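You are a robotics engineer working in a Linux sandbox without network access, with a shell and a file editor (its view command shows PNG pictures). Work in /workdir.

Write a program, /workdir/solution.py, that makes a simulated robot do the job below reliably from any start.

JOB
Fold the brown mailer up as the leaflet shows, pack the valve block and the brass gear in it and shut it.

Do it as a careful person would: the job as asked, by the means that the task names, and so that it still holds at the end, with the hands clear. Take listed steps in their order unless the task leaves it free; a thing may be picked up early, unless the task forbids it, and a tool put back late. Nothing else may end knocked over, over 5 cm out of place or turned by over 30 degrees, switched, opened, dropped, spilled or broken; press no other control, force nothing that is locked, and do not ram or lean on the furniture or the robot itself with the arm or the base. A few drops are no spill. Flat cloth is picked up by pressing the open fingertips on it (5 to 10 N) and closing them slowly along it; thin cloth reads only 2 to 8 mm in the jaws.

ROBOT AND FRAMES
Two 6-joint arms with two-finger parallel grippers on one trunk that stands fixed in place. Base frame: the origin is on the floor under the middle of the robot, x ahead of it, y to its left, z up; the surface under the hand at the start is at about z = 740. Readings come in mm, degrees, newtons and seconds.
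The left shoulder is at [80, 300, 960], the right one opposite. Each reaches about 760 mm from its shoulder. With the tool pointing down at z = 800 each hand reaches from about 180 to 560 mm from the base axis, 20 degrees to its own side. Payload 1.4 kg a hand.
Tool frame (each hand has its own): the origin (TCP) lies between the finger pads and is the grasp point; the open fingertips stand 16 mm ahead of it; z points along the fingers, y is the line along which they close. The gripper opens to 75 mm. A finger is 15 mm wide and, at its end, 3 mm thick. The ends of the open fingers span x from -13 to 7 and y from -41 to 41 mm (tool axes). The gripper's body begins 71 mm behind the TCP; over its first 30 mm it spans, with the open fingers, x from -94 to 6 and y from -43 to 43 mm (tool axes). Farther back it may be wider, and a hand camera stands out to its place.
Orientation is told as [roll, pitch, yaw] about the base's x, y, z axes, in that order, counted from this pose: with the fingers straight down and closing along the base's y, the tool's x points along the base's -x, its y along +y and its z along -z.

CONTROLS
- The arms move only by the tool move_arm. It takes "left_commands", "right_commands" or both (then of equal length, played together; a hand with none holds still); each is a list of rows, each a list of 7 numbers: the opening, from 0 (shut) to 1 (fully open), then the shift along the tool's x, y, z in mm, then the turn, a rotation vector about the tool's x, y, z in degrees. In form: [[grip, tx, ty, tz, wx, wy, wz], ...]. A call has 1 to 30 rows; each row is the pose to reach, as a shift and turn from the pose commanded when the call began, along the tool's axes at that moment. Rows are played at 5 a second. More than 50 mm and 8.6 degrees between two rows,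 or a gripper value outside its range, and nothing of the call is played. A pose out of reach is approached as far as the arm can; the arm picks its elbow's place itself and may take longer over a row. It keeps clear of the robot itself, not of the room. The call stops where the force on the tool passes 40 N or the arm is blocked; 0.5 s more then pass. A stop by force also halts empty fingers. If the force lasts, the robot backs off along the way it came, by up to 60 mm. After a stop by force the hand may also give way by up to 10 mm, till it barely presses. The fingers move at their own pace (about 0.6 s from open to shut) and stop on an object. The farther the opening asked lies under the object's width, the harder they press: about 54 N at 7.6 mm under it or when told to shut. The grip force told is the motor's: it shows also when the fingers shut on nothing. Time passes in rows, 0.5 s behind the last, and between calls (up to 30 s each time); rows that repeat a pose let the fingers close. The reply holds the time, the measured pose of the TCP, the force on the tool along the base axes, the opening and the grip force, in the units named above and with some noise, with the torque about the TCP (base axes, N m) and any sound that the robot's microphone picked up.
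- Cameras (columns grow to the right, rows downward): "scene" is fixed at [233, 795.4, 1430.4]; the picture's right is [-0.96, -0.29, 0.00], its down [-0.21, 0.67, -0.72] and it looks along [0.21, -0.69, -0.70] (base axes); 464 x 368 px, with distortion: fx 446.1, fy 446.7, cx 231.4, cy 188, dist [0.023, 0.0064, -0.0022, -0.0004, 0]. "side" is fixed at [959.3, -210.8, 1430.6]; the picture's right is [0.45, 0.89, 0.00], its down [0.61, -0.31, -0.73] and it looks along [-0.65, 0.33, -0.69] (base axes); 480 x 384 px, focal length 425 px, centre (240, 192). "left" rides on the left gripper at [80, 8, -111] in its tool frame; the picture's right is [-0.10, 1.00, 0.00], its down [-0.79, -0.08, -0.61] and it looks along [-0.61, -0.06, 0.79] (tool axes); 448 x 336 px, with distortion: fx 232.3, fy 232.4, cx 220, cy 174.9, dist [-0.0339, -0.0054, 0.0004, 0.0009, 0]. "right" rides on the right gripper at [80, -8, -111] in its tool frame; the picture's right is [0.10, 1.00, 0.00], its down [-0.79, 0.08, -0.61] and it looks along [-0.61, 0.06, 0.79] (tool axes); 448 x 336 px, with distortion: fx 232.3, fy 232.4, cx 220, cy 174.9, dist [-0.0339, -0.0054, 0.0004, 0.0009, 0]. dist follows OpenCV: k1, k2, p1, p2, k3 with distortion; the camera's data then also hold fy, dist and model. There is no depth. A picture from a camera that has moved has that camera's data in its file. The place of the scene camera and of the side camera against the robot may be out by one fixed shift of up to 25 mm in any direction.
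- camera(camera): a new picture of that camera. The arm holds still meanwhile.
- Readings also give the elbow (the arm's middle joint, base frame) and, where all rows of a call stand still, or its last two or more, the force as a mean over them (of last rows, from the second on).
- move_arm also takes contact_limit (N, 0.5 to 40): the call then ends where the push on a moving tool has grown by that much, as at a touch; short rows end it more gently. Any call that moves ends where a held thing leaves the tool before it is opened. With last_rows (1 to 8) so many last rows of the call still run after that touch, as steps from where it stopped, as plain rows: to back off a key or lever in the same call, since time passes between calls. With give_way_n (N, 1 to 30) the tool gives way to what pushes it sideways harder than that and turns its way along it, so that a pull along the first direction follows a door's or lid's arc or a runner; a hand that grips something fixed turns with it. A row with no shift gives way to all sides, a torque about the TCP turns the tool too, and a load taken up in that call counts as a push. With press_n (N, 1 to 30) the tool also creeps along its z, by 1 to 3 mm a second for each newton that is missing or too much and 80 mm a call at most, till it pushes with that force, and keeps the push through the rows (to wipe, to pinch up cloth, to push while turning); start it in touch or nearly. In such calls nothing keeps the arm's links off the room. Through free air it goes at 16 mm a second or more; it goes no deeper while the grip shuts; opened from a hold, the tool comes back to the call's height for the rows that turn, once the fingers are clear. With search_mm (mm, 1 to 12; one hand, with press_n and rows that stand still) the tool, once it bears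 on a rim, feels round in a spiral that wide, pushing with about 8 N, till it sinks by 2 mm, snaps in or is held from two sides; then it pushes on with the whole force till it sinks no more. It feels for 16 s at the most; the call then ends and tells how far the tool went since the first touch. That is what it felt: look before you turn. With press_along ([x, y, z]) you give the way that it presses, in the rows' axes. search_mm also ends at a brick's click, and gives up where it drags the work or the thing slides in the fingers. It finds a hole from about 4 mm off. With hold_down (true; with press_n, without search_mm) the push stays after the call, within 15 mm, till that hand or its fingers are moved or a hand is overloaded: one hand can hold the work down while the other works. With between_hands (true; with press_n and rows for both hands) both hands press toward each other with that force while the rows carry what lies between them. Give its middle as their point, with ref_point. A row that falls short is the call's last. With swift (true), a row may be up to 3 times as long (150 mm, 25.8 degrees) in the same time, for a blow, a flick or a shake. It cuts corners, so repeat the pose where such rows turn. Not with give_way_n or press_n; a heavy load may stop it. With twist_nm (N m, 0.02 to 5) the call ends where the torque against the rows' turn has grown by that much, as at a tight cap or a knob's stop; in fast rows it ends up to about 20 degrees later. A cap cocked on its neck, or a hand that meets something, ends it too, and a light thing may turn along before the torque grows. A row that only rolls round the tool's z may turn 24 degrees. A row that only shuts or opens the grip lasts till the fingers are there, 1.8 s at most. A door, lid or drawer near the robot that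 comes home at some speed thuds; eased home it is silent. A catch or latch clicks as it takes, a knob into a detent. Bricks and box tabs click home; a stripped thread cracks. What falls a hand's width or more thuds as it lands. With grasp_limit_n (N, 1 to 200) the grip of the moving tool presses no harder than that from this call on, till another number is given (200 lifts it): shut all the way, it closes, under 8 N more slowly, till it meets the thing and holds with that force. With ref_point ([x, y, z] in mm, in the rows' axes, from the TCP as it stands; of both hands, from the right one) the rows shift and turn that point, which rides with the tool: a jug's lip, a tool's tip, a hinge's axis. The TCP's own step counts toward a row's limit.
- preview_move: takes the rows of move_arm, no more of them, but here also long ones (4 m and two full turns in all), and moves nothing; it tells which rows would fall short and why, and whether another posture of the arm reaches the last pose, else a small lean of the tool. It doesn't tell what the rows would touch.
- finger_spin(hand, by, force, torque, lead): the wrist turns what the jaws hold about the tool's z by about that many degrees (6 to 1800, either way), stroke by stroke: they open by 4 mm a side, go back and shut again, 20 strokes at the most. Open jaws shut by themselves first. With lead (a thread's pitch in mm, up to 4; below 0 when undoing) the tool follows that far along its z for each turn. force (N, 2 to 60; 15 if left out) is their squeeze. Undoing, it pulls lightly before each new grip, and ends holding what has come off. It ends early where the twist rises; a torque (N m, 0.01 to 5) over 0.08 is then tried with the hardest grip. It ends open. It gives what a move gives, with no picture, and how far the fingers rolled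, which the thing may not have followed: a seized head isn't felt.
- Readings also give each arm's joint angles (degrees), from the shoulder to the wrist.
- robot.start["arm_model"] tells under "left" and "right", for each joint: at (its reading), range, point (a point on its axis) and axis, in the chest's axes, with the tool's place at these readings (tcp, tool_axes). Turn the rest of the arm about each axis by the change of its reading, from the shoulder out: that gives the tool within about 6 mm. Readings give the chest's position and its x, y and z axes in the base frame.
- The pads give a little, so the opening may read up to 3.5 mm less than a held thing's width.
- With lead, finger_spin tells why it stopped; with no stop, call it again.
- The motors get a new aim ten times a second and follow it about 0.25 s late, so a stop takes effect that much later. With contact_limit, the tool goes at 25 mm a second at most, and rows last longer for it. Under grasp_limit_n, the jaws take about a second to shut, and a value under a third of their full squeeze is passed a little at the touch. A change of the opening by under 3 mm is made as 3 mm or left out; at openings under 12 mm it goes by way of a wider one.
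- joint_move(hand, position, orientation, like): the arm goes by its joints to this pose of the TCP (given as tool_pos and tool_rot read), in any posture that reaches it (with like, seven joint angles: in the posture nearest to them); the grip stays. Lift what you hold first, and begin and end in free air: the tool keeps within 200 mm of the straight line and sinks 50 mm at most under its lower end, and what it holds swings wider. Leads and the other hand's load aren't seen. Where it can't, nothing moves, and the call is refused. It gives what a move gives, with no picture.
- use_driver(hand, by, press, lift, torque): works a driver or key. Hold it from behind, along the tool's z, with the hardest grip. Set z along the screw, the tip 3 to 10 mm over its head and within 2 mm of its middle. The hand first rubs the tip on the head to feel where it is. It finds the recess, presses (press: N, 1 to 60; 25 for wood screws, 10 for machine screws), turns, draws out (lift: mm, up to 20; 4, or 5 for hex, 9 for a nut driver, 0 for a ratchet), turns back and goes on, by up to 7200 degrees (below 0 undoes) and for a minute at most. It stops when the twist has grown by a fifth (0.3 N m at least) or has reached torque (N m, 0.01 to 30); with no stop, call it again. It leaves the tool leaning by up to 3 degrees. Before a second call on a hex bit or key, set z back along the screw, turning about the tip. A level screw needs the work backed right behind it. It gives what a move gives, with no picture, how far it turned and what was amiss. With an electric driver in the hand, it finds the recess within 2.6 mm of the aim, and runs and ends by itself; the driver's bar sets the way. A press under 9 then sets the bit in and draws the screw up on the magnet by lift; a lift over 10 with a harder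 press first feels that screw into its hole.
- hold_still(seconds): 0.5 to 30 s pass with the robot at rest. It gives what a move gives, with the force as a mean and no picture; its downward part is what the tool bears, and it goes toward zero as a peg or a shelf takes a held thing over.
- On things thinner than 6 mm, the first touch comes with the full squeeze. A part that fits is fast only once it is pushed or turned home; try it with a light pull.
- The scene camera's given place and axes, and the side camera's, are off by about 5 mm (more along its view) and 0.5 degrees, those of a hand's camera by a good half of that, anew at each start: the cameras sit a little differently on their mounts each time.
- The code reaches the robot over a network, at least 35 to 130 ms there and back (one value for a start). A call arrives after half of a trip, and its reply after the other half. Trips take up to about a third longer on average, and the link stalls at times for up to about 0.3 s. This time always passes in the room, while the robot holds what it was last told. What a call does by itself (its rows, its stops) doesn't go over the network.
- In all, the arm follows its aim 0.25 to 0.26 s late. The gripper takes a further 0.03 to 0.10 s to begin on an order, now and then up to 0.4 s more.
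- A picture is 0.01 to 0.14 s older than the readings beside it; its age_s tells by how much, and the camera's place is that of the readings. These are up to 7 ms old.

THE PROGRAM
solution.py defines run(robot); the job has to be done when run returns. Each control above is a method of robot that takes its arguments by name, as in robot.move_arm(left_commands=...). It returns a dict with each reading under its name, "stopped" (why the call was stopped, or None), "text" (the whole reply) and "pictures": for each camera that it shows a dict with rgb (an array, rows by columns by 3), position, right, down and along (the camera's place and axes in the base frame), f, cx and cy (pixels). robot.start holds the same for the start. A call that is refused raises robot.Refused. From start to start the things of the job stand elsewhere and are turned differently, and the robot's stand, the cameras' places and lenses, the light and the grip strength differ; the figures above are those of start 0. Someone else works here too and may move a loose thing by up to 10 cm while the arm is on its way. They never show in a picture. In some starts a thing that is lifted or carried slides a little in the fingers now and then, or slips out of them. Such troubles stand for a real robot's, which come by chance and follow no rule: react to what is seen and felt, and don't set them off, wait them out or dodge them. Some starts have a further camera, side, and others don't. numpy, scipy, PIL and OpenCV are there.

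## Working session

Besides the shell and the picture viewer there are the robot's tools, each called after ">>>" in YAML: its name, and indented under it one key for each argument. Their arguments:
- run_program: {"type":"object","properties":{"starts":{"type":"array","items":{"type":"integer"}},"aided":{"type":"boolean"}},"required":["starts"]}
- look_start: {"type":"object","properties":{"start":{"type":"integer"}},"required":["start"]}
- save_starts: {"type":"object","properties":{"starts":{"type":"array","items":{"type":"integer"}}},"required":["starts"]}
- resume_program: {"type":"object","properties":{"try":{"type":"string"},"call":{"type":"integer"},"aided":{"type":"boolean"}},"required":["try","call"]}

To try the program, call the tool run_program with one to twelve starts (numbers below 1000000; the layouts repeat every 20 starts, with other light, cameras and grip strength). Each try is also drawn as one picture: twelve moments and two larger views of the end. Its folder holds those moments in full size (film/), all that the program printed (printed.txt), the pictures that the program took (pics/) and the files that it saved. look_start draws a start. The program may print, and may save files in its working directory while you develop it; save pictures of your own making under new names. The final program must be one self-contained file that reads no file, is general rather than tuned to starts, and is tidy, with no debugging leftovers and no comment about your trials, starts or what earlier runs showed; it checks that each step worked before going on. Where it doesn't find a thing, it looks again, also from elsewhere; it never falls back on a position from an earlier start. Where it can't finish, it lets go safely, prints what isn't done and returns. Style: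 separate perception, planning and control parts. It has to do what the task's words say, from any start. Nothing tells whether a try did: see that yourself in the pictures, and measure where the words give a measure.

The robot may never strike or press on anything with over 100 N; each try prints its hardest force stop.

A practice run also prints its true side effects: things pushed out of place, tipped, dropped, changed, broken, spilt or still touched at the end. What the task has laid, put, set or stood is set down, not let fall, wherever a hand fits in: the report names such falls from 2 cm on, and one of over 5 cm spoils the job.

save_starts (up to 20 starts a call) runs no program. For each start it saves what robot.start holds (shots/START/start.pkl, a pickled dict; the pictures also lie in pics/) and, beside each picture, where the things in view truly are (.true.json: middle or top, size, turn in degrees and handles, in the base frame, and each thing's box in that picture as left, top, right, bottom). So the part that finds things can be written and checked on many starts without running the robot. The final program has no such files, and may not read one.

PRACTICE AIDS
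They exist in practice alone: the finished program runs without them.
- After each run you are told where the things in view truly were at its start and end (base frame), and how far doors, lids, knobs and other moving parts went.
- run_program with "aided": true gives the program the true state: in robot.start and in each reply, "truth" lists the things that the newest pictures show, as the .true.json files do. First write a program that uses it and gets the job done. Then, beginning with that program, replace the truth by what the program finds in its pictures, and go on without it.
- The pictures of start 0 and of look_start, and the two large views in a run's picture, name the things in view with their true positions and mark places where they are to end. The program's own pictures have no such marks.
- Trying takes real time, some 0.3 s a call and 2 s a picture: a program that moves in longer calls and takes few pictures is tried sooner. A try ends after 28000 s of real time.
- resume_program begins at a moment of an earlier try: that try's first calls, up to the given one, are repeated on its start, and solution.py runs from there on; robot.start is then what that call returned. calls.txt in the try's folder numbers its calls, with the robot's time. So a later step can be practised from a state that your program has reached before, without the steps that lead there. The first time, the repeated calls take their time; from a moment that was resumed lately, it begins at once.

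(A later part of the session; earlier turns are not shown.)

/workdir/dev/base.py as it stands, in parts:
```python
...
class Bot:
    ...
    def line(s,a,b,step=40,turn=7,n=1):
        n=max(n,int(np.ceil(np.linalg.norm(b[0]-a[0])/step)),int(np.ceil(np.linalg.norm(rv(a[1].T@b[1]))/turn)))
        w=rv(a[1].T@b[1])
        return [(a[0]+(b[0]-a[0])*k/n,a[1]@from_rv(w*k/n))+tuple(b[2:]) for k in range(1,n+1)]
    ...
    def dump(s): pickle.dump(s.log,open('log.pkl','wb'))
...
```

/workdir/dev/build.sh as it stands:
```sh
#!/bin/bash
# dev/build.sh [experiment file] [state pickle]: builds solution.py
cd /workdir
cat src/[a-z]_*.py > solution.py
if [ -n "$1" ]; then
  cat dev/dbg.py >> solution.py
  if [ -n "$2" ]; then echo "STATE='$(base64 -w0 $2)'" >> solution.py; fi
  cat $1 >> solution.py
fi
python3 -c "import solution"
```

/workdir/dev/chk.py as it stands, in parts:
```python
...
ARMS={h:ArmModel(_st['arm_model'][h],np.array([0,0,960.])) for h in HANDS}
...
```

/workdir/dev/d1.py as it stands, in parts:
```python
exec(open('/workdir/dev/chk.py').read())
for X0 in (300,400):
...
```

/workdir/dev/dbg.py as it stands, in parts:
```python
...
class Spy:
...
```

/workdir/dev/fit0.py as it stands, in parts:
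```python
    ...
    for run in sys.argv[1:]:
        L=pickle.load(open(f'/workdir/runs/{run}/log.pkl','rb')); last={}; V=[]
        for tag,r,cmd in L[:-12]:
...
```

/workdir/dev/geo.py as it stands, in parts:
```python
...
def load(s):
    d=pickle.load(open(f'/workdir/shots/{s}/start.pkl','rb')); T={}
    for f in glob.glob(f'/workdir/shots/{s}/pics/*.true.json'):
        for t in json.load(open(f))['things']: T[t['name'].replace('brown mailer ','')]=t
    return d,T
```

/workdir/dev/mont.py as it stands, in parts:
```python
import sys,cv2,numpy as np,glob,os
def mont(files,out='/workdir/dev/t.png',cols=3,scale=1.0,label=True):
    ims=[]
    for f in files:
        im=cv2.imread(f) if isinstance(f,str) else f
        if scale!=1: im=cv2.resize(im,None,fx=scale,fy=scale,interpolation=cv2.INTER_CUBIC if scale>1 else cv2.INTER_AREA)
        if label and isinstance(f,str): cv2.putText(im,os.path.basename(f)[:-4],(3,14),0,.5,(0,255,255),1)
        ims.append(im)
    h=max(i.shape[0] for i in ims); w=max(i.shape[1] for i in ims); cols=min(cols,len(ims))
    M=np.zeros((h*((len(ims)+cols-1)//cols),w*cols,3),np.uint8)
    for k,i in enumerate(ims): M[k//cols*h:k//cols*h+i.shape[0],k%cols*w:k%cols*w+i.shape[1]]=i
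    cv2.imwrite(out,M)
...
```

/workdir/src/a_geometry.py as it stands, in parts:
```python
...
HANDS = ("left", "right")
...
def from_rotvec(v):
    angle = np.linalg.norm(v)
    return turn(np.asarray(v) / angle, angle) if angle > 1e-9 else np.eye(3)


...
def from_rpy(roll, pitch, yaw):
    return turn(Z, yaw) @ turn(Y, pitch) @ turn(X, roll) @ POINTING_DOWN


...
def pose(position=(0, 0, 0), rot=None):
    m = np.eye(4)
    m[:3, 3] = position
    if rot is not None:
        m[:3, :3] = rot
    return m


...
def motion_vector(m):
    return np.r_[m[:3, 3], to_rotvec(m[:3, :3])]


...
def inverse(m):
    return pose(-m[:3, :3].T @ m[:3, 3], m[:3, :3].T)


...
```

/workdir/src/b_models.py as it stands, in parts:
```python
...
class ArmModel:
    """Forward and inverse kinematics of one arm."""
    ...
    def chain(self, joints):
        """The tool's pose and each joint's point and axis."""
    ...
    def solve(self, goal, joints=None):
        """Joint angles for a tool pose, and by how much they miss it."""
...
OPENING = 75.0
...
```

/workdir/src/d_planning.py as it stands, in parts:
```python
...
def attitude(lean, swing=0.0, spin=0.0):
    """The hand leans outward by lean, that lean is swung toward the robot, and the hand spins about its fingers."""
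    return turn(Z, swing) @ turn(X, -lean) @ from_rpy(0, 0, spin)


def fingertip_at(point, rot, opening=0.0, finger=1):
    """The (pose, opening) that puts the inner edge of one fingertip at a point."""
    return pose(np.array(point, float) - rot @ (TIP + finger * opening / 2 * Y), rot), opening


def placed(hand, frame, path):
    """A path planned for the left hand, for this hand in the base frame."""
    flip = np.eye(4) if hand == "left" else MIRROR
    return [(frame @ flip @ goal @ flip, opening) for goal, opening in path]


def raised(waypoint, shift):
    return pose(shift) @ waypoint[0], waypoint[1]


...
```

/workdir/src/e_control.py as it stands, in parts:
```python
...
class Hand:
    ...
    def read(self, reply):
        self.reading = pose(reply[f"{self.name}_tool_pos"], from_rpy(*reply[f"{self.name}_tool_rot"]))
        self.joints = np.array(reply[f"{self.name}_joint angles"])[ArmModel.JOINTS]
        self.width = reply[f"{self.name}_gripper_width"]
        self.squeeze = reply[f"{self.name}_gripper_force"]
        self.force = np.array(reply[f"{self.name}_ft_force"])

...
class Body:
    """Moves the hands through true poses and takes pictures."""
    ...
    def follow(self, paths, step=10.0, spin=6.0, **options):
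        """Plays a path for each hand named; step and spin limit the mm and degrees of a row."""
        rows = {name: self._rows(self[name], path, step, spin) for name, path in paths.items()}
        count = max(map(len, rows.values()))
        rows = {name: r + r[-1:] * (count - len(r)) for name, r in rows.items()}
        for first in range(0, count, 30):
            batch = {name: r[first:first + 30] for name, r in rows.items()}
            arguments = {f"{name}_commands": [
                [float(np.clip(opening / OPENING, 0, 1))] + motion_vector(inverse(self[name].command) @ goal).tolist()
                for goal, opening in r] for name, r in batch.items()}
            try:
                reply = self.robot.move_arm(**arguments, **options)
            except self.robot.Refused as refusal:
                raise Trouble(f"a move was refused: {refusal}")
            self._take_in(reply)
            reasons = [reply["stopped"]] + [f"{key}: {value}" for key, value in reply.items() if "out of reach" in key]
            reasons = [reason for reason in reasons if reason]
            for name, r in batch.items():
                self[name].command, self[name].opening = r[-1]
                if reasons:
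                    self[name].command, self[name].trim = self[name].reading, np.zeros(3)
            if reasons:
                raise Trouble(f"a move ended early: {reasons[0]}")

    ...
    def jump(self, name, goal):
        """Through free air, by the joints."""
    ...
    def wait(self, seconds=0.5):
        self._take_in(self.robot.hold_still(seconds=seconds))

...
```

>>> run_program:
  starts: [17]
  aided: true

```text
start 17: the program ran to its end; ended at 51 s after 58 calls; force stops 0; side effects: mailer is still touched; picture: runs/015_start17/film.png
truly, at the start (base frame, mm): brown mailer middle [379.0, 4.0, 741.0], turned -98.0 degrees; valve block middle [484.0, 325.0, 748.0], turned -75.0 degrees; brown mailer inside top [383.0, 3.0, 743.0], turned -98.0 degrees; brass gear middle [558.0, -288.0, 748.0], turned 89.0 degrees; brown mailer right inner wall middle [351.0, -194.0, 741.0], turned to 0.0 degrees (shut 90.0, open 0.0); brown mailer left inner wall middle [406.0, 201.0, 741.0], turned to 0.0 degrees (shut 90.0, open 0.0); brown mailer right wall top middle [356.0, -160.0, 741.0], turned to 0.0 degrees (shut 90.0, open 0.0); brown mailer left wall top middle [402.0, 167.0, 741.0], turned to 0.0 degrees (shut 90.0, open 0.0); brown mailer right outer wall middle [360.0, -125.0, 741.0], turned to -0.0 degrees (shut 90.0, open 0.0); brown mailer right front ear middle [276.0, -103.0, 741.0], turned to -0.0 degrees (shut 90.0, open 0.0); brown mailer left front ear middle [310.0, 135.0, 741.0], turned to -0.0 degrees (shut 90.0, open 0.0)
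truly, at the end (base frame, mm): brown mailer middle [385.0, 15.0, 741.0], turned -98.0 degrees; valve block middle [484.0, 325.0, 748.0], turned -75.0 degrees; brown mailer inside top [389.0, 14.0, 743.0], turned -98.0 degrees; brass gear middle [558.0, -288.0, 748.0], turned 89.0 degrees; brown mailer left back ear middle [487.0, 122.0, 742.0], turned to -0.0 degrees (shut 90.0, open 0.0); brown mailer front wall middle [298.0, 27.0, 742.0], turned to 0.0 degrees (shut 90.0, open 0.0); brown mailer right outer wall middle [367.0, -114.0, 742.0], turned to 0.0 degrees (shut 90.0, open 0.0); brown mailer right front ear middle [282.0, -92.0, 742.0], turned to 0.0 degrees (shut 90.0, open 0.0); brown mailer left outer wall middle [403.0, 144.0, 741.0], turned to -0.0 degrees (shut 90.0, open 0.0); brown mailer left wall top middle [408.0, 178.0, 741.0], turned to 0.0 degrees (shut 90.0, open 0.0); brown mailer left lid wing middle [573.0, 100.0, 742.0], turned to 0.0 degrees (shut 90.0, open 0.0); brown mailer right wall top middle [362.0, -148.0, 742.0], turned to -0.0 degrees (shut 90.0, open 0.0); brown mailer back wall middle [472.0, 3.0, 742.0], turned to 0.0 degrees (shut 90.0, open 0.0); brown mailer left inner wall middle [412.0, 212.0, 741.0], turned to 0.0 degrees (shut 90.0, open 0.0); brown mailer right back ear middle [454.0, -116.0, 742.0], turned to 0.0 degrees (shut 90.0, open 0.0); brown mailer right inner wall middle [357.0, -182.0, 742.0], turned to -0.0 degrees (shut 90.0, open 0.0)
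truly, parts that move: brown mailer right inner wall turns from 90 (shut) to 0 (open) degrees: 0 at the start, 0 to 0 on the way, -0 at the end; brown mailer left inner wall turns from 90 (shut) to 0 (open) degrees: 0 at the start, 0 to 0 on the way, 0 at the end; brown mailer right wall top turns from 90 (shut) to 0 (open) degrees: 0 at the start, 0 to 0 on the way, -0 at the end; brown mailer left wall top turns from 90 (shut) to 0 (open) degrees: 0 at the start, 0 to 0 on the way, 0 at the end; brown mailer right outer wall turns from 90 (shut) to 0 (open) degrees: -0 at the start, -0 to -0 on the way, 0 at the end; brown mailer right front ear turns from 90 (shut) to 0 (open) degrees: -0 at the start, -0 to -0 on the way, 0 at the end; brown mailer left front ear turns from 90 (shut) to 0 (open) degrees: -0 at the start, -0 to -0 on the way, 0 at the end; brown mailer left outer wall turns from 90 (shut) to 0 (open) degrees: -0 at the start, -0 to -0 on the way, -0 at the end
 112 True
time 0.4698207378387451
[0.34, -0.21, -0.25, 0.18, 0.77, -0.44, -1.76, -0.31, 3.76, -0.03, -0.25, -0.02]
[0.54, -0.39, 0.23, -0.97, 0.72, -0.66, -0.32, -2.24, -1.84, -0.26, 0.0, -0.07]
[379.   4. 740.] -8.0 [375.6   3.6 740. ] -8.068428142444093
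SAVED s1 30
#33 above r tip=[-21.1 -42.3   8.2] err=[-1.  -2.3 -0.7] F=[0.2 0.3 1.8] w=0/35 | [379, 4, 741] y-8 t0 
#34 press 0 r tip=[-20.4 -41.8   3.2] err=[-0.3 -1.8  0.3] F=[0.1 0.2 2.3] w=0/35 | [379, 4, 741] y-8 t0 
#35 press -4 r tip=[-19.3 -37.1   2.4] err=[0.7 2.9 3.5] F=[-2.3 -3.9  7.3] w=0/35 | [380, 7, 741] y-8 t0 
#36 press -8 r tip=[-18.3 -33.7   1.9] err=[1.7 6.3 7. ] F=[-1.2 -3.8  8.2] w=0/35 | [382, 11, 741] y-8 t0 
#37 press -12 r tip=[-16.7 -30.4   1.4] err=[ 3.4  9.6 10.5] F=[-2.6 -5.2 13.1] w=0/35 | [384, 14, 741] y-8 t0 
#41 above l tip=[ 85.9 154.3   8.1] err=[1.  0.2 0.2] F=[-0.5 -1.1  1.5] w=75/0 | [385, 15, 741] y-8 t0 
#42 z3 l tip=[ 85.2 154.8   4.7] err=[0.2 0.8 1.8] F=[-1.5 -0.1  2.2] w=75/0 | [385, 15, 741] y-8 t0 
#43 z0 l tip=[ 85.5 154.2   2.1] err=[0.5 0.2 2.2] F=[-1.4  0.2  4. ] w=75/0 | [385, 15, 741] y-8 t0 
#44 z-2 l tip=[ 85.3 153.8   1.8] err=[ 0.3 -0.2  3.9] F=[1.1 1.1 6.1] w=75/0 | [385, 15, 741] y-8 t0 
#45 v146 l tip=[ 85.1 152.3   1.7] err=[0.1 6.3 2.8] F=[-6.1  3.6  5.7] w=75/0 | [385, 15, 741] y-8 t0 
#46 v140 l tip=[ 85.3 151.6   1.9] err=[ 0.3 11.5  2.9] F=[-5.5  6.7  6.7] w=75/1 | [385, 15, 741] y-8 t0 
#47 v133 l tip=[ 84.6 146.2   1.9] err=[-0.4 13.1  2.9] F=[-5.4  3.9  5.8] w=75/0 | [385, 15, 741] y-8 t0 
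#48 a6 l tip=[ 84.  140.9   3.1] err=[-1.   8.1 -0.8] F=[-3.4  2.2  1. ] w=75/0 | [385, 15, 741] y-8 t0 
#49 a12 l tip=[ 85.3 132.9   5.3] err=[ 0.4  0.7 -2.6] F=[-2.9  1.6 -1.4] w=75/0 | [385, 15, 741] y-8 t0 
#50 a18 l tip=[ 86.2 131.6   7.1] err=[ 1.2  0.4 -4.6] F=[ 1.6  0.5 -1.8] w=75/0 | [385, 15, 741] y-8 t0 
#51 a24 l tip=[ 85.1 130.    9.9] err=[ 0.2  0.3 -5.5] F=[ 1.1  0.2 -2.1] w=75/0 | [385, 15, 741] y-8 t0 
#52 a30 l tip=[ 86.7 128.2  13.6] err=[ 1.7  0.3 -5.3] F=[-0.1  0.8 -1.8] w=75/0 | [385, 15, 741] y-8 t0 
#53 a36 l tip=[ 85.4 126.1  15.7] err=[ 0.4  0.3 -6.6] F=[ 1.1  0.5 -2.2] w=75/0 | [385, 15, 741] y-8 t0 
#54 a42 l tip=[ 85.  123.6  18.4] err=[ 0.   0.3 -7. ] F=[ 1.2  0.2 -3. ] w=75/0 | [385, 15, 741] y-8 t0 
#55 a48 l tip=[ 84.2 120.8  21.4] err=[-0.8  0.3 -6.8] F=[ 0.1 -0.1 -2. ] w=75/0 | [385, 15, 741] y-8 t0 
#56 off l tip=[ 82.4 159.7  30.5] err=[-2.6 -0.3 -4.5] F=[ 2.9 -0.4 -1.8] w=75/0 | [385, 15, 741] y-8 t0 
SAVED s2 58
```

```bash
cd /workdir && cat > dev/an3.py <<'EOF'
exec(open('/workdir/dev/chk.py').read())
np.set_printoptions(precision=2)
DQ=[];TQ=[]
for run in sorted(glob.glob('runs/00[3-8]_start17'))+['runs/010_start17','runs/013_start17']:
    try: L=pickle.load(open(run+'/log.pkl','rb'))
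    except Exception as e: continue
    bad=False
    for tag,r,cmd in L:
        if 'left_joint angles' not in r: continue
        if r.get('stopped') or any('out of reach' in k for k in r): break
        for h in HANDS:
            a=ARMS[h]; q=np.array(r[h+'_joint angles'])[a.JOINTS]
            rd=pose(r[h+'_tool_pos'],from_rpy(*r[h+'_tool_rot']))
            qc=a.solve(pose(*cmd[h]),q)[0]; qr=a.solve(rd,q)[0]; T,p,ax=a.chain(q)
            F=np.array(r[h+'_ft_force']); M=np.array(r[h+'_ft_torque'])
            tq=np.cross(ax,(T[:3,3]-p)/1000)@F+ax@M
            DQ.append(qr-qc); TQ.append(tq)
DQ=np.array(DQ);TQ=np.array(TQ); print(len(DQ))
for i in range(6):
    A=np.c_[np.radians(DQ[:,i]),np.ones(len(DQ))]; c=np.linalg.lstsq(A,TQ[:,i],rcond=None)[0]
    print(i,'kp',c,'res',(TQ[:,i]-A@c).std().round(3),'dq range',np.percentile(DQ[:,i],[1,10,50,90,99]),'tq',np.percentile(TQ[:,i],[1,10,50,90,99]))
im=np.full((600,1200,3),255,np.uint8)
for i in range(6):
    o=np.array([i%3*400+200,i//3*300+150]); s=np.array([180/np.abs(DQ[:,i]).max(),-140/np.abs(TQ[:,i]).max()])
    cv2.line(im,(o[0]-190,o[1]),(o[0]+190,o[1]),(200,200,200)); cv2.line(im,(o[0],o[1]-140),(o[0],o[1]+140),(200,200,200))
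    for d,t in zip(DQ[:,i],TQ[:,i]): cv2.circle(im,tuple((o+s*(d,t)).astype(int)),1,(200,0,0),-1)
    cv2.putText(im,f'{np.abs(DQ[:,i]).max():.1f} {np.abs(TQ[:,i]).max():.1f}',tuple(o-(190,130)),0,.5,(0,0,0))
cv2.imwrite('dev/t.png',im)
EOF
python3 dev/an3.py
```

```text
402
0 kp [ 0.29 -0.21] res 0.833 dq range [-14.79  -0.35  -0.01   0.26  22.58] tq [-3.77 -0.93 -0.02  0.38  0.89]
1 kp [ 1.93 -1.04] res 2.231 dq range [-20.13  -1.15  -0.05   0.43  26.73] tq [-7.74 -4.37 -0.1   0.48  0.97]
2 kp [-1.69 -0.51] res 1.278 dq range [-20.01  -0.78  -0.05   0.43  23.97] tq [-3.95 -2.13 -0.48  1.24  1.67]
3 kp [0.94 0.06] res 0.658 dq range [-17.97  -0.62   0.2    1.8   12.17] tq [-1.19 -0.76 -0.01  1.    1.37]
4 kp [ 0.37 -0.03] res 0.341 dq range [-26.42  -1.04  -0.19   1.63  26.52] tq [-1.13 -0.34 -0.04  0.27  1.2 ]
5 kp [-0.02 -0.03] res 0.102 dq range [-59.08  -0.99  -0.19   0.85  59.82] tq [-0.29 -0.16 -0.02  0.1   0.22]
```

```bash
cd /workdir && cat > dev/x2.py <<'EOF'
def run(robot):
    body = Body(Spy(robot)); spy = body.robot; rng = np.random.default_rng(0); LOG = []
    PARK = pose((260, 430, 950), from_rpy(0, 0, 0))
    body.follow({h: placed(h, np.eye(4), [(PARK, OPENING)]) for h in HANDS}, step=40)
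    def log(tag):
        for h in HANDS:
            H = body[h]; LOG.append(dict(tag=tag, h=h, cmd=H.command, read=H.reading, q=H.joints, F=H.force, M=np.array(spy.last[h + '_ft_torque'])))
    for p, R in (((380, 200, 830), attitude(10)), ((400, 160, 850), attitude(60, 10)), ((300, 170, 830), attitude(35, 50, -60))):
        base = pose(p, R)
        for h in HANDS: body.jump(h, placed(h, np.eye(4), [(base, 0)])[0][0])
        log('jump'); cur = base
        for i in range(16):
            cur = pose(base[:3, 3] + rng.uniform(-20, 20, 3), from_rotvec(rng.uniform(-6, 6, 3)) @ R)
            step = (3, 10)[i % 2]
            body.follow({h: placed(h, np.eye(4), [(cur, None)]) for h in HANDS}, step=step, spin=step * .6); log(f'step{step}')
            if i % 8 == 0: body.wait(4); log('wait')
        for d in [1.5] * 6 + [-1.5] * 8:
            cur = pose(d * Z) @ cur; body.follow({h: placed(h, np.eye(4), [(cur, None)]) for h in HANDS}); log('tiny')
    w = fingertip_at((340, 330, 741), attitude(10), 0)
    for h in HANDS: body.jump(h, placed(h, np.eye(4), [raised(w, 60 * Z)])[0][0])
    for d in ((0, 0, 10), (0, 0, -5), (0, 0, -12), (0, 0, -20), (0, 12, -20), (0, -12, -20), (12, 0, -20), (-12, 0, -20), (0, 0, -20), (0, 0, -10), (0, 0, 30)):
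        body.follow({h: placed(h, np.eye(4), [raised(w, np.array(d, float))]) for h in HANDS}); log('press')
        if d == (0, 12, -20): body.wait(4); log('presswait')
    pickle.dump(LOG, open('log.pkl', 'wb'))
EOF
dev/build.sh dev/x2.py
```

```text
(no output)
```

>>> run_program:
  starts: [17,10]

```text
start 17: the program crashed; ended at 126 s after 76 calls; force stops 0; side effects: none; picture: runs/016_start17/film.png
truly, at the start (base frame, mm): brown mailer middle [379.0, 4.0, 741.0], turned -98.0 degrees; valve block middle [484.0, 325.0, 748.0], turned -75.0 degrees; brown mailer inside top [383.0, 3.0, 743.0], turned -98.0 degrees; brass gear middle [558.0, -288.0, 748.0], turned 89.0 degrees; brown mailer right inner wall middle [351.0, -194.0, 741.0], turned to 0.0 degrees (shut 90.0, open 0.0); brown mailer left inner wall middle [406.0, 201.0, 741.0], turned to 0.0 degrees (shut 90.0, open 0.0); brown mailer right wall top middle [356.0, -160.0, 741.0], turned to 0.0 degrees (shut 90.0, open 0.0); brown mailer left wall top middle [402.0, 167.0, 741.0], turned to 0.0 degrees (shut 90.0, open 0.0); brown mailer right outer wall middle [360.0, -125.0, 741.0], turned to -0.0 degrees (shut 90.0, open 0.0); brown mailer right front ear middle [276.0, -103.0, 741.0], turned to -0.0 degrees (shut 90.0, open 0.0); brown mailer left front ear middle [310.0, 135.0, 741.0], turned to -0.0 degrees (shut 90.0, open 0.0)
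truly, at the end (base frame, mm): brown mailer middle [379.0, 4.0, 741.0], turned -98.0 degrees; valve block middle [484.0, 325.0, 748.0], turned -75.0 degrees; brown mailer inside top [383.0, 3.0, 743.0], turned -98.0 degrees; brass gear middle [558.0, -288.0, 748.0], turned 89.0 degrees; brown mailer left front ear middle [310.0, 135.0, 741.0], turned to -0.0 degrees (shut 90.0, open 0.0); brown mailer right wall top middle [356.0, -160.0, 741.0], turned to 0.0 degrees (shut 90.0, open 0.0); brown mailer right inner wall middle [351.0, -194.0, 741.0], turned to 0.0 degrees (shut 90.0, open 0.0); brown mailer right front ear middle [276.0, -103.0, 741.0], turned to -0.0 degrees (shut 90.0, open 0.0); brown mailer right outer wall middle [360.0, -125.0, 741.0], turned to -0.0 degrees (shut 90.0, open 0.0); brown mailer left wall top middle [402.0, 167.0, 741.0], turned to 0.0 degrees (shut 90.0, open 0.0); brown mailer left outer wall middle [397.0, 132.0, 741.0], turned to -0.0 degrees (shut 90.0, open 0.0); brown mailer left inner wall middle [406.0, 201.0, 741.0], turned to 0.0 degrees (shut 90.0, open 0.0); brown mailer front wall middle [292.0, 16.0, 741.0], turned to 0.0 degrees (shut 90.0, open 0.0); brown mailer right back ear middle [448.0, -127.0, 741.0], turned to 0.0 degrees (shut 90.0, open 0.0); brown mailer left back ear middle [481.0, 110.0, 741.0], turned to 0.0 degrees (shut 90.0, open 0.0); brown mailer back wall middle [466.0, -9.0, 741.0], turned to -0.0 degrees (shut 90.0, open 0.0)
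truly, parts that move: brown mailer right inner wall turns from 90 (shut) to 0 (open) degrees: 0 at the start, 0 to 0 on the way, 0 at the end; brown mailer left inner wall turns from 90 (shut) to 0 (open) degrees: 0 at the start, 0 to 0 on the way, 0 at the end; brown mailer right wall top turns from 90 (shut) to 0 (open) degrees: 0 at the start, 0 to 0 on the way, 0 at the end; brown mailer left wall top turns from 90 (shut) to 0 (open) degrees: 0 at the start, 0 to 0 on the way, 0 at the end; brown mailer right outer wall turns from 90 (shut) to 0 (open) degrees: -0 at the start, -0 to -0 on the way, -0 at the end; brown mailer right front ear turns from 90 (shut) to 0 (open) degrees: -0 at the start, -0 to -0 on the way, -0 at the end; brown mailer left front ear turns from 90 (shut) to 0 (open) degrees: -0 at the start, -0 to -0 on the way, -0 at the end; brown mailer left outer wall turns from 90 (shut) to 0 (open) degrees: -0 at the start, -0 to -0 on the way, -0 at the end
#76 EXTRA {'left hand out of reach, approached as far as the arm can': "row 5 (row 5: the arm would meet the robot's body; short by 9.0 mm and 2.0 degrees)", 'right hand out of reach, approached as far as the a None
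Traceback (most recent call last):
  File "solution.py", line 659, in run
    body.follow({h: placed(h, np.eye(4), [(cur, None)]) for h in HANDS}, step=step, spin=step * .6); log(f'step{step}')
    ~~~~~~~~~~~^^^^^^^^^^^^^^^^^^^^^^^^^^^^^^^^^^^^^^^^^^^^^^^^^^^^^^^^^^^^^^^^^^^^^^^^^^^^^^^^^^^^
  File "solution.py", line 546, in follow
    raise Trouble(f"a move ended early: {reasons[0]}")
<run_path>.Trouble: a move ended early: left hand out of reach, approached as far as the arm can: row 5 (row 5: the arm would meet the robot's body; short by 9.0 mm and 2.0 degrees)

start 10: the program crashed; ended at 130 s after 76 calls; force stops 0; side effects: none; picture: runs/016_start10/film.png
truly, at the start (base frame, mm): brown mailer middle [377.0, -39.0, 741.0], turned -95.0 degrees; valve block middle [492.0, 306.0, 748.0], turned -61.0 degrees; brown mailer inside top [381.0, -40.0, 743.0], turned -95.0 degrees; brass gear middle [624.0, -239.0, 748.0], turned 40.0 degrees; brown mailer left front ear middle [301.0, 88.0, 741.0], turned to -0.0 degrees (shut 90.0, open 0.0); brown mailer left wall top middle [392.0, 125.0, 741.0], turned to 0.0 degrees (shut 90.0, open 0.0); brown mailer left outer wall middle [388.0, 90.0, 741.0], turned to -0.0 degrees (shut 90.0, open 0.0); brown mailer left inner wall middle [395.0, 159.0, 741.0], turned to 0.0 degrees (shut 90.0, open 0.0); brown mailer front wall middle [289.0, -31.0, 741.0], turned to 0.0 degrees (shut 90.0, open 0.0); brown mailer left back ear middle [474.0, 72.0, 741.0], turned to 0.0 degrees (shut 90.0, open 0.0); brown mailer back wall middle [464.0, -47.0, 741.0], turned to -0.0 degrees (shut 90.0, open 0.0); brown mailer left lid wing middle [561.0, 54.0, 741.0], turned to 0.0 degrees (shut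 90.0, open 0.0); brown mailer right front ear middle [279.0, -151.0, 741.0], turned to -0.0 degrees (shut 90.0, open 0.0); brown mailer right outer wall middle [365.0, -169.0, 741.0], turned to -0.0 degrees (shut 90.0, open 0.0); brown mailer right inner wall middle [358.0, -238.0, 741.0], turned to 0.0 degrees (shut 90.0, open 0.0); brown mailer lid middle [550.0, -55.0, 741.0], turned to -0.0 degrees (shut 90.0, open 0.0)
truly, at the end (base frame, mm): brown mailer middle [377.0, -39.0, 741.0], turned -95.0 degrees; valve block middle [492.0, 306.0, 748.0], turned -61.0 degrees; brown mailer inside top [381.0, -40.0, 743.0], turned -95.0 degrees; brass gear middle [624.0, -239.0, 748.0], turned 40.0 degrees; brown mailer right front ear middle [279.0, -151.0, 741.0], turned to -0.0 degrees (shut 90.0, open 0.0); brown mailer right outer wall middle [365.0, -169.0, 741.0], turned to -0.0 degrees (shut 90.0, open 0.0); brown mailer right wall top middle [362.0, -204.0, 741.0], turned to 0.0 degrees (shut 90.0, open 0.0); brown mailer left front ear middle [301.0, 88.0, 741.0], turned to -0.0 degrees (shut 90.0, open 0.0); brown mailer right inner wall middle [358.0, -238.0, 741.0], turned to 0.0 degrees (shut 90.0, open 0.0); brown mailer left inner wall middle [395.0, 159.0, 741.0], turned to 0.0 degrees (shut 90.0, open 0.0); brown mailer left wall top middle [392.0, 125.0, 741.0], turned to 0.0 degrees (shut 90.0, open 0.0); brown mailer left outer wall middle [388.0, 90.0, 741.0], turned to -0.0 degrees (shut 90.0, open 0.0); brown mailer front wall middle [289.0, -31.0, 741.0], turned to 0.0 degrees (shut 90.0, open 0.0); brown mailer right back ear middle [452.0, -167.0, 741.0], turned to 0.0 degrees (shut 90.0, open 0.0); brown mailer left back ear middle [474.0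, 72.0, 741.0], turned to 0.0 degrees (shut 90.0, open 0.0); brown mailer back wall middle [464.0, -47.0, 741.0], turned to -0.0 degrees (shut 90.0, open 0.0)
truly, parts that move: brown mailer left front ear turns from 90 (shut) to 0 (open) degrees: -0 at the start, -0 to -0 on the way, -0 at the end; brown mailer left wall top turns from 90 (shut) to 0 (open) degrees: 0 at the start, 0 to 0 on the way, 0 at the end; brown mailer left outer wall turns from 90 (shut) to 0 (open) degrees: -0 at the start, -0 to -0 on the way, -0 at the end; brown mailer left inner wall turns from 90 (shut) to 0 (open) degrees: 0 at the start, 0 to 0 on the way, 0 at the end; brown mailer front wall turns from 90 (shut) to 0 (open) degrees: 0 at the start, 0 to 0 on the way, 0 at the end; brown mailer left back ear turns from 90 (shut) to 0 (open) degrees: 0 at the start, 0 to 0 on the way, 0 at the end; brown mailer back wall turns from 90 (shut) to 0 (open) degrees: -0 at the start, -0 to -0 on the way, -0 at the end; brown mailer left lid wing turns from 90 (shut) to 0 (open) degrees: 0 at the start, 0 to 0 on the way, 0 at the end
#76 EXTRA {'left hand out of reach, approached as far as the arm can': "row 5 (row 5: the arm would meet the robot's body; short by 9.0 mm and 2.0 degrees)", 'right hand out of reach, approached as far as the a None
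Traceback (most recent call last):
  File "solution.py", line 659, in run
    body.follow({h: placed(h, np.eye(4), [(cur, None)]) for h in HANDS}, step=step, spin=step * .6); log(f'step{step}')
    ~~~~~~~~~~~^^^^^^^^^^^^^^^^^^^^^^^^^^^^^^^^^^^^^^^^^^^^^^^^^^^^^^^^^^^^^^^^^^^^^^^^^^^^^^^^^^^^
  File "solution.py", line 546, in follow
    raise Trouble(f"a move ended early: {reasons[0]}")
<run_path>.Trouble: a move ended early: left hand out of reach, approached as far as the arm can: row 5 (row 5: the arm would meet the robot's body; short by 9.0 mm and 2.0 degrees)
```

```bash
cd /workdir && python3 - <<'EOF'
s=open('dev/x2.py').read()
s=s.replace("((300, 170, 830), attitude(35, 50, -60))","((360, 170, 830), attitude(35, 50, -60))").replace("range(16)","range(12)")
s=s.replace("def run(robot):\n    body = Body(Spy(robot)); spy = body.robot; rng = np.random.default_rng(0); LOG = []","LOG = []\ndef main(robot):\n    body = Body(Spy(robot)); spy = body.robot; rng = np.random.default_rng(0)")
s=s.replace("    pickle.dump(LOG, open('log.pkl', 'wb'))\n","""    body.jump('right', placed('right', np.eye(4), [(PARK, 0)])[0][0])
    for y in (60, 200):
      for att in ((0, 0, 0), (0, 0, -90), (0, 0, 80), (45, 0, 0), (45, 90, 0), (45, 90, -90), (30, 90, -90), (45, 50, 0)):
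        for z in (760, 860):
            goal = pose((400, y, z), attitude(*att)); H = body['left']
            rows = [goal] + [pose((-k * 8, 0, 0)) @ goal for k in range(1, 30)]
            r = spy.preview_move(left_commands=[[0.] + motion_vector(inverse(H.command) @ g).tolist() for g in rows]) if 0 else robot.preview_move(left_commands=[[0.] + motion_vector(inverse(H.command) @ g).tolist() for g in rows])
            LOG.append(dict(tag='prev', y=y, att=att, z=z, r=r))
def run(robot):
    try: main(robot)
    finally: pickle.dump(LOG, open('log.pkl', 'wb'))
""")
open('dev/x2.py','w').write(s)
EOF
dev/build.sh dev/x2.py
```

```text
(no output)
```

>>> run_program:
  starts: [17,10]
  aided: true

```text
start 17: the program crashed; ended at 159 s after 100 calls; force stops 1, the hardest at 41 N; side effects: none; picture: runs/017_start17/film.png
truly, at the start (base frame, mm): brown mailer middle [379.0, 4.0, 741.0], turned -98.0 degrees; valve block middle [484.0, 325.0, 748.0], turned -75.0 degrees; brown mailer inside top [383.0, 3.0, 743.0], turned -98.0 degrees; brass gear middle [558.0, -288.0, 748.0], turned 89.0 degrees; brown mailer right inner wall middle [351.0, -194.0, 741.0], turned to 0.0 degrees (shut 90.0, open 0.0); brown mailer left inner wall middle [406.0, 201.0, 741.0], turned to 0.0 degrees (shut 90.0, open 0.0); brown mailer right wall top middle [356.0, -160.0, 741.0], turned to 0.0 degrees (shut 90.0, open 0.0); brown mailer left wall top middle [402.0, 167.0, 741.0], turned to 0.0 degrees (shut 90.0, open 0.0); brown mailer right outer wall middle [360.0, -125.0, 741.0], turned to -0.0 degrees (shut 90.0, open 0.0); brown mailer right front ear middle [276.0, -103.0, 741.0], turned to -0.0 degrees (shut 90.0, open 0.0); brown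 mailer left front ear middle [310.0, 135.0, 741.0], turned to -0.0 degrees (shut 90.0, open 0.0)
truly, at the end (base frame, mm): brown mailer middle [379.0, 4.0, 741.0], turned -98.0 degrees; valve block middle [484.0, 325.0, 748.0], turned -75.0 degrees; brown mailer inside top [383.0, 3.0, 743.0], turned -98.0 degrees; brass gear middle [558.0, -288.0, 748.0], turned 89.0 degrees; brown mailer right inner wall middle [351.0, -194.0, 741.0], turned to 0.0 degrees (shut 90.0, open 0.0); brown mailer left inner wall middle [406.0, 201.0, 741.0], turned to 0.0 degrees (shut 90.0, open 0.0); brown mailer right wall top middle [356.0, -160.0, 741.0], turned to 0.0 degrees (shut 90.0, open 0.0); brown mailer left wall top middle [402.0, 167.0, 741.0], turned to 0.0 degrees (shut 90.0, open 0.0); brown mailer left front ear middle [310.0, 135.0, 741.0], turned to -0.0 degrees (shut 90.0, open 0.0); brown mailer left outer wall middle [397.0, 132.0, 741.0], turned to -0.0 degrees (shut 90.0, open 0.0); brown mailer right outer wall middle [360.0, -125.0, 741.0], turned to -0.0 degrees (shut 90.0, open 0.0); brown mailer right back ear middle [448.0, -127.0, 741.0], turned to 0.0 degrees (shut 90.0, open 0.0); brown mailer right front ear middle [276.0, -103.0, 741.0], turned to -0.0 degrees (shut 90.0, open 0.0); brown mailer left back ear middle [481.0, 110.0, 741.0], turned to 0.0 degrees (shut 90.0, open 0.0); brown mailer right lid wing middle [536.0, -130.0, 741.0], turned to 0.0 degrees (shut 90.0, open 0.0); brown mailer front wall middle [292.0, 16.0, 741.0], turned to 0.0 degrees (shut 90.0, open 0.0)
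truly, parts that move: brown mailer right inner wall turns from 90 (shut) to 0 (open) degrees: 0 at the start, 0 to 0 on the way, 0 at the end; brown mailer left inner wall turns from 90 (shut) to 0 (open) degrees: 0 at the start, 0 to 0 on the way, 0 at the end; brown mailer right wall top turns from 90 (shut) to 0 (open) degrees: 0 at the start, 0 to 0 on the way, 0 at the end; brown mailer left wall top turns from 90 (shut) to 0 (open) degrees: 0 at the start, 0 to 0 on the way, 0 at the end; brown mailer right outer wall turns from 90 (shut) to 0 (open) degrees: -0 at the start, -0 to -0 on the way, -0 at the end; brown mailer right front ear turns from 90 (shut) to 0 (open) degrees: -0 at the start, -0 to -0 on the way, -0 at the end; brown mailer left front ear turns from 90 (shut) to 0 (open) degrees: -0 at the start, -0 to -0 on the way, -0 at the end; brown mailer left outer wall turns from 90 (shut) to 0 (open) degrees: -0 at the start, -0 to -0 on the way, -0 at the end
#100 EXTRA {'stops so far': '1, the hardest at 41 N'} stopped in row 3 (right hand): the force on the tool passed its limit at 41 N (the readings are from after the stop); the commanded pose is now the measured one
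Traceback (most recent call last):
  File "solution.py", line 678, in run
    try: main(robot)
         ~~~~^^^^^^^
  File "solution.py", line 667, in main
    body.follow({h: placed(h, np.eye(4), [raised(w, np.array(d, float))]) for h in HANDS}); log('press')
    ~~~~~~~~~~~^^^^^^^^^^^^^^^^^^^^^^^^^^^^^^^^^^^^^^^^^^^^^^^^^^^^^^^^^^^^^^^^^^^^^^^^^^^
  File "solution.py", line 546, in follow
    raise Trouble(f"a move ended early: {reasons[0]}")
<run_path>.Trouble: a move ended early: stopped in row 3 (right hand): the force on the tool passed its limit at 41 N (the readings are from after the stop); the commanded pose is now the measured one

start 10: the program crashed; ended at 165 s after 102 calls; force stops 1, the hardest at 42 N; side effects: none; picture: runs/017_start10/film.png
truly, at the start (base frame, mm): brown mailer middle [377.0, -39.0, 741.0], turned -95.0 degrees; valve block middle [492.0, 306.0, 748.0], turned -61.0 degrees; brown mailer inside top [381.0, -40.0, 743.0], turned -95.0 degrees; brass gear middle [624.0, -239.0, 748.0], turned 40.0 degrees; brown mailer left front ear middle [301.0, 88.0, 741.0], turned to -0.0 degrees (shut 90.0, open 0.0); brown mailer left wall top middle [392.0, 125.0, 741.0], turned to 0.0 degrees (shut 90.0, open 0.0); brown mailer left outer wall middle [388.0, 90.0, 741.0], turned to -0.0 degrees (shut 90.0, open 0.0); brown mailer left inner wall middle [395.0, 159.0, 741.0], turned to 0.0 degrees (shut 90.0, open 0.0); brown mailer front wall middle [289.0, -31.0, 741.0], turned to 0.0 degrees (shut 90.0, open 0.0); brown mailer left back ear middle [474.0, 72.0, 741.0], turned to 0.0 degrees (shut 90.0, open 0.0); brown mailer back wall middle [464.0, -47.0, 741.0], turned to -0.0 degrees (shut 90.0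, open 0.0); brown mailer left lid wing middle [561.0, 54.0, 741.0], turned to 0.0 degrees (shut 90.0, open 0.0); brown mailer right front ear middle [279.0, -151.0, 741.0], turned to -0.0 degrees (shut 90.0, open 0.0); brown mailer right outer wall middle [365.0, -169.0, 741.0], turned to -0.0 degrees (shut 90.0, open 0.0); brown mailer right inner wall middle [358.0, -238.0, 741.0], turned to 0.0 degrees (shut 90.0, open 0.0); brown mailer lid middle [550.0, -55.0, 741.0], turned to -0.0 degrees (shut 90.0, open 0.0)
truly, at the end (base frame, mm): brown mailer middle [377.0, -39.0, 741.0], turned -95.0 degrees; valve block middle [492.0, 306.0, 748.0], turned -61.0 degrees; brown mailer inside top [381.0, -40.0, 743.0], turned -95.0 degrees; brass gear middle [624.0, -239.0, 748.0], turned 40.0 degrees; brown mailer right inner wall middle [358.0, -238.0, 741.0], turned to 0.0 degrees (shut 90.0, open 0.0); brown mailer right wall top middle [362.0, -204.0, 741.0], turned to 0.0 degrees (shut 90.0, open 0.0); brown mailer right outer wall middle [365.0, -169.0, 741.0], turned to -0.0 degrees (shut 90.0, open 0.0); brown mailer left inner wall middle [395.0, 159.0, 741.0], turned to 0.0 degrees (shut 90.0, open 0.0); brown mailer right front ear middle [279.0, -151.0, 741.0], turned to -0.0 degrees (shut 90.0, open 0.0); brown mailer right back ear middle [452.0, -167.0, 741.0], turned to 0.0 degrees (shut 90.0, open 0.0); brown mailer left wall top middle [392.0, 125.0, 741.0], turned to 0.0 degrees (shut 90.0, open 0.0); brown mailer left outer wall middle [388.0, 90.0, 741.0], turned to -0.0 degrees (shut 90.0, open 0.0); brown mailer left front ear middle [301.0, 88.0, 741.0], turned to -0.0 degrees (shut 90.0, open 0.0); brown mailer right lid wing middle [541.0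, -165.0, 741.0], turned to 0.0 degrees (shut 90.0, open 0.0); brown mailer left back ear middle [474.0, 72.0, 741.0], turned to 0.0 degrees (shut 90.0, open 0.0); brown mailer front wall middle [289.0, -31.0, 741.0], turned to 0.0 degrees (shut 90.0, open 0.0)
truly, parts that move: brown mailer left front ear turns from 90 (shut) to 0 (open) degrees: -0 at the start, -0 to -0 on the way, -0 at the end; brown mailer left wall top turns from 90 (shut) to 0 (open) degrees: 0 at the start, 0 to 0 on the way, 0 at the end; brown mailer left outer wall turns from 90 (shut) to 0 (open) degrees: -0 at the start, -0 to -0 on the way, -0 at the end; brown mailer left inner wall turns from 90 (shut) to 0 (open) degrees: 0 at the start, 0 to 0 on the way, 0 at the end; brown mailer front wall turns from 90 (shut) to 0 (open) degrees: 0 at the start, 0 to 0 on the way, 0 at the end; brown mailer left back ear turns from 90 (shut) to 0 (open) degrees: 0 at the start, 0 to 0 on the way, 0 at the end; brown mailer back wall turns from 90 (shut) to 0 (open) degrees: -0 at the start, -0 to -0 on the way, -0 at the end; brown mailer left lid wing turns from 90 (shut) to 0 (open) degrees: 0 at the start, 0 to 0 on the way, 0 at the end
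#102 EXTRA {'stops so far': '1, the hardest at 42 N'} stopped in row 3 (right hand): the force on the tool passed its limit at 42 N (the readings are from after the stop); the commanded pose is now the measured one
Traceback (most recent call last):
  File "solution.py", line 678, in run
    try: main(robot)
         ~~~~^^^^^^^
  File "solution.py", line 667, in main
    body.follow({h: placed(h, np.eye(4), [raised(w, np.array(d, float))]) for h in HANDS}); log('press')
    ~~~~~~~~~~~^^^^^^^^^^^^^^^^^^^^^^^^^^^^^^^^^^^^^^^^^^^^^^^^^^^^^^^^^^^^^^^^^^^^^^^^^^^
  File "solution.py", line 546, in follow
    raise Trouble(f"a move ended early: {reasons[0]}")
<run_path>.Trouble: a move ended early: stopped in row 3 (right hand): the force on the tool passed its limit at 42 N (the readings are from after the stop); the commanded pose is now the measured one
```

```bash
cd /workdir && cat > dev/an3.py <<'EOF'
exec(open('/workdir/dev/chk.py').read())
np.set_printoptions(precision=2)
im=np.full((600,1500,3),255,np.uint8)
for run in sorted(glob.glob('runs/017*')):
    L=pickle.load(open(run+'/log.pkl','rb')); st=pickle.load(open(f"shots/{run.split('start')[1]}/start.pkl",'rb'))
    for h in HANDS:
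        a=ArmModel(st['arm_model'][h],np.array([0,0,960.])); W=[l for l in L if l.get('h')==h]; prev=None
        for l in W:
            l['qc']=a.solve(l['cmd'],l['q'])[0]; l['qr']=a.solve(l['read'],l['q'])[0]; T,p,ax=a.chain(l['q'])
            l['tq']=np.cross(ax,(T[:3,3]-p)/1000)@l['F']+ax@l['M']; l['dq']=l['qr']-l['qc']; l['mv']=l['qc']-(prev['qc'] if prev else l['qc']); prev=l
        DQ=np.array([l['dq'] for l in W]); TQ=np.array([l['tq'] for l in W]); MV=np.array([l['mv'] for l in W]); tag=np.array([l['tag'] for l in W])
        c=np.array([np.linalg.lstsq(np.c_[np.radians(DQ[:,i]),np.ones(len(DQ))],TQ[:,i],rcond=None)[0] for i in range(6)])
        print(run,h,'kp',c[:,0],'off',c[:,1])
        for t in ('step3','step10'):
            print('  ',t,'fric',np.array([np.median((-DQ[:,i]*np.sign(MV[:,i]))[(tag==t)&(abs(MV[:,i])>1.5)]) for i in range(6)]),'sd',np.array([np.std((-DQ[:,i]*np.sign(MV[:,i]))[(tag==t)&(abs(MV[:,i])>1.5)]) for i in range(6)]))
        if h=='left':
            m=np.char.startswith(tag,'step')
            for i in range(6):
                o=np.array([i%3*500+250,i//3*300+150]); cv2.line(im,(o[0]-240,o[1]),(o[0]+240,o[1]),(200,200,200)); cv2.line(im,(o[0],o[1]-140),(o[0],o[1]+140),(200,200,200))
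                for d,t,g in zip(MV[m,i],DQ[m,i],tag[m]): cv2.circle(im,tuple((o+(np.clip(d*20,-240,240),-t*100)).astype(int)),3,(200,0,0) if '17'==run[-2:] else (0,0,200),-1 if g=='step3' else 1)
            if run[-2:]=='17':
                for l in W[:4]+W[14:29]+W[-12:]: print('     ',l['tag'],l['dq'],l['tq'],(l['read']-l['cmd'])[:3,3],l['F'])
cv2.imwrite('dev/t.png',im)
print([l for l in L if l['tag']=='prev'][0])
EOF
python3 dev/an3.py
```

```text
runs/017_start10 left kp [ 59.29 240.71 197.99   7.37   6.03   2.34] off [-0.04 -0.06 -0.28  0.02  0.01  0.01]
   step3 fric [0.05 0.24 0.1  0.63 0.69 0.68] sd [0.11 0.14 0.17 0.3  0.18 0.24]
   step10 fric [0.07 0.25 0.21 0.96 0.8  0.74] sd [0.09 0.11 0.25 0.6  0.16 0.31]
runs/017_start10 right kp [ 43.69 263.39 192.15   7.52   3.95   2.37] off [-0.04 -0.16 -0.04  0.06  0.    0.01]
   step3 fric [0.12 0.12 0.08 0.57 0.71 0.58] sd [0.07 0.14 0.2  0.38 0.16 0.27]
   step10 fric [0.01 0.23 0.3  1.01 0.86 0.79] sd [0.1  0.14 0.19 0.43 0.14 0.31]
runs/017_start17 left kp [ 15.26 220.55 150.76   6.75   3.78   2.12] off [-0.01  0.06 -0.25  0.05 -0.01  0.  ]
   step3 fric [0.13 0.18 0.13 0.62 0.71 0.59] sd [0.11 0.17 0.18 0.23 0.1  0.18]
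   step10 fric [0.03 0.31 0.07 0.83 0.82 0.75] sd [0.11 0.18 0.19 0.43 0.26 0.19]
      jump [ 0.02 -0.46  0.48 -0.    0.48 -0.3 ] [ 0.19  0.16  0.65  0.48 -0.01 -0.02] [-1.69  1.84  0.6 ] [-2.   0.1  0.3]
      step3 [ 0.18 -0.59  0.43 -0.01  0.72 -0.22] [-0.05 -0.44 -0.27  0.02  0.   -0.03] [-1.2   1.26  1.29] [0.1 0.2 1.3]
      wait [ 0.16 -0.57  0.42 -0.1   0.53 -0.13] [ 0.23 -0.71 -0.27  0.19 -0.16  0.  ] [-0.9   0.76  1.29] [-0.5 -0.4  2.4]
      step10 [-0.04 -0.08 -0.18 -0.61 -1.08  0.88] [ 0.12  0.22  1.29  1.04 -0.04  0.  ] [ 3.04 -4.29  0.91] [-4.2  0.8  0.9]
      step10 [ 0.06 -0.01  0.53 -0.86  0.91  0.78] [-0.    0.42 -0.27 -0.52  0.11 -0.02] [ 0.41  1.61 -2.74] [ 1.7 -0.4 -2.3]
      tiny [ 0.05 -0.04  0.59 -0.49  0.63  0.58] [ 0.17  0.89  0.62 -0.05  0.12 -0.  ] [-1.49  1.21 -2.36] [-0.4 -0.5 -2.9]
      tiny [-0.04  0.09  0.4  -0.4   0.62  0.49] [-0.04  0.56  0.03 -0.35  0.16 -0.  ] [-0.79  1.71 -2.37] [ 1.  -0.2 -2.4]
      tiny [-0.05  0.12  0.37 -0.39  0.62  0.38] [ 0.21  0.77  0.37 -0.19  0.07  0.02] [-0.79  1.81 -2.49] [ 0.2 -0.8 -2.8]
      tiny [ 0.01  0.13  0.2  -0.24  0.62  0.44] [-0.    0.54  0.25 -0.12  0.14 -0.  ] [-0.4   1.41 -1.91] [ 0.3 -0.1 -1.9]
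      tiny [-0.    0.07  0.33 -0.3   0.62  0.43] [ 0.1   0.85  0.45 -0.15  0.12  0.03] [-0.8   1.51 -2.03] [ 0.2 -0.5 -2.9]
      tiny [ 0.07  0.16  0.22 -0.29  0.62  0.5 ] [ 0.01  0.83  0.17 -0.4   0.12  0.  ] [-0.4   1.01 -2.15] [ 1.1 -0.4 -3.3]
      tiny [ 0.02  0.02  0.11 -0.04  0.62  0.45] [-0.02  0.34  0.03 -0.2   0.1   0.02] [-0.4   1.31 -0.93] [ 0.6 -0.2 -1.4]
      tiny [-0.04 -0.2   0.07  0.23  0.62  0.39] [ 0.02 -0.36 -0.34 -0.07 -0.04  0.06] [-0.7   1.71  0.49] [ 0.4 -0.3  1. ]
      tiny [-0.06 -0.28 -0.08  0.56  0.6   0.37] [ 0.1  -0.4  -0.67 -0.3  -0.13  0.09] [-0.89  1.81  1.61] [ 1.5 -0.8  0.8]
      tiny [ 0.04 -0.39 -0.09  0.56  0.62  0.48] [ 0.19 -0.52 -0.25  0.16 -0.13  0.07] [-0.69  1.21  2.23] [-0.2 -0.6  2. ]
      tiny [ 0.08 -0.23 -0.09  0.51  0.6   0.41] [ 0.17 -0.1   0.27  0.32 -0.09  0.07] [-0.89  1.01  1.34] [-1.2 -0.4  0.9]
      tiny [ 0.06 -0.26 -0.09  0.43  0.62  0.49] [-0.06 -0.49 -0.24  0.16 -0.06  0.07] [-0.39  1.11  1.46] [-0.1  0.1  1.9]
      tiny [-0.04 -0.21 -0.04  0.34  0.62  0.39] [ 0.49 -0.77 -0.43  0.14 -0.35  0.13] [-0.38  1.71  0.98] [-0.2 -1.6  2.7]
      tiny [-0.01 -0.28 -0.18  0.54  0.62  0.42] [-0.05 -0.38  0.02  0.28 -0.03  0.06] [-0.18  1.51  1.9 ] [-0.8  0.2  1.7]
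      tiny [-0.03 -0.06 -0.12  0.46 -0.39  0.33] [ 0.02 -0.5  -0.55 -0.2  -0.11  0.07] [-1.19 -0.84  0.27] [ 0.3 -0.2  1.7]
      tiny [-0.16 -0.04 -0.05  0.37 -0.41  0.3 ] [-0.11 -0.29 -0.13  0.01 -0.04  0.03] [-1.07 -0.15  0.02] [-0.3  0.6  1.4]
      tiny [-0.13 -0.18 -0.06  0.41 -0.53  0.24] [-0.07 -0.66 -0.61 -0.2  -0.06  0.05] [-1.05 -0.65  0.78] [0.1 0.2 2.4]
      tiny [-0.05 -0.18  0.04  0.42 -0.46  0.23] [ 0.2  -0.27 -0.19 -0.03 -0.16  0.1 ] [-1.83 -0.66  0.23] [-0.4 -0.6  1.2]
      tiny [ 0.   -0.11 -0.02  0.39 -0.43  0.27] [-0.05 -0.27 -0.24 -0.06 -0.06  0.01] [-1.61 -0.97  0.19] [0.1 0.3 1.1]
      tiny [-0.12 -0.07 -0.01  0.34 -0.45  0.25] [-0.14 -0.35 -0.3  -0.09  0.01  0.03] [-1.29 -0.38  0.04] [0.1 0.4 1.3]
      press [-0.26 -0.22  0.06  0.22  0.33  0.05] [-0.03 -0.46 -0.11  0.21  0.04  0.04] [-0.96  2.07  0.97] [-0.3  0.   2.1]
      press [-0.2  -0.29 -0.05  0.69  0.29  0.01] [-0.05 -1.18 -0.42  0.34 -0.04  0.05] [-1.67  1.51  1.96] [-0.3  0.1  4.8]
      press [-0.08 -1.23 -0.18  1.87  0.11  0.03] [-0.47 -6.28 -3.27  0.73 -0.06 -0.06] [-1.98  0.32  7.64] [ 0.9  2.2 22.4]
      press [-0.03 -1.45 -0.65  4.08  0.1  -0.03] [-0.99 -9.26 -4.57  1.26 -0.08 -0.01] [-6.47 -0.75 11.63] [ 0.9  3.9 33.4]
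      press [ 0.14 -1.3  -0.5   4.05 -2.38  1.26] [-0.11 -8.31 -3.81  1.39 -0.72  0.16] [ -6.23 -10.09  11.92] [ 0.7  0.7 30.5]
      presswait [ 0.1  -1.28 -0.51  4.08 -2.48  1.23] [-0.04 -8.81 -4.42  1.15 -0.8   0.17] [ -6.23 -10.19  11.92] [ 1.9  0.6 31.4]
runs/017_start17 right kp [ 50.62 185.72 100.49   4.85   1.6    3.  ] off [ 0.03 -0.32  0.19  0.08 -0.02  0.01]
   step3 fric [0.05 0.3  0.23 0.76 0.68 0.55] sd [0.07 0.15 0.21 0.34 0.17 0.13]
   step10 fric [0.09 0.33 0.21 0.85 0.8  0.77] sd [0.14 0.2  0.3  0.47 0.17 0.3 ]Traceback (most recent call last):
  File "/workdir/dev/an3.py", line 24, in <module>
    print([l for l in L if l['tag']=='prev'][0])
          ~~~~~~~~~~~~~~~~~~~~~~~~~~~~~~~~~~^^^
IndexError: list index out of range
```

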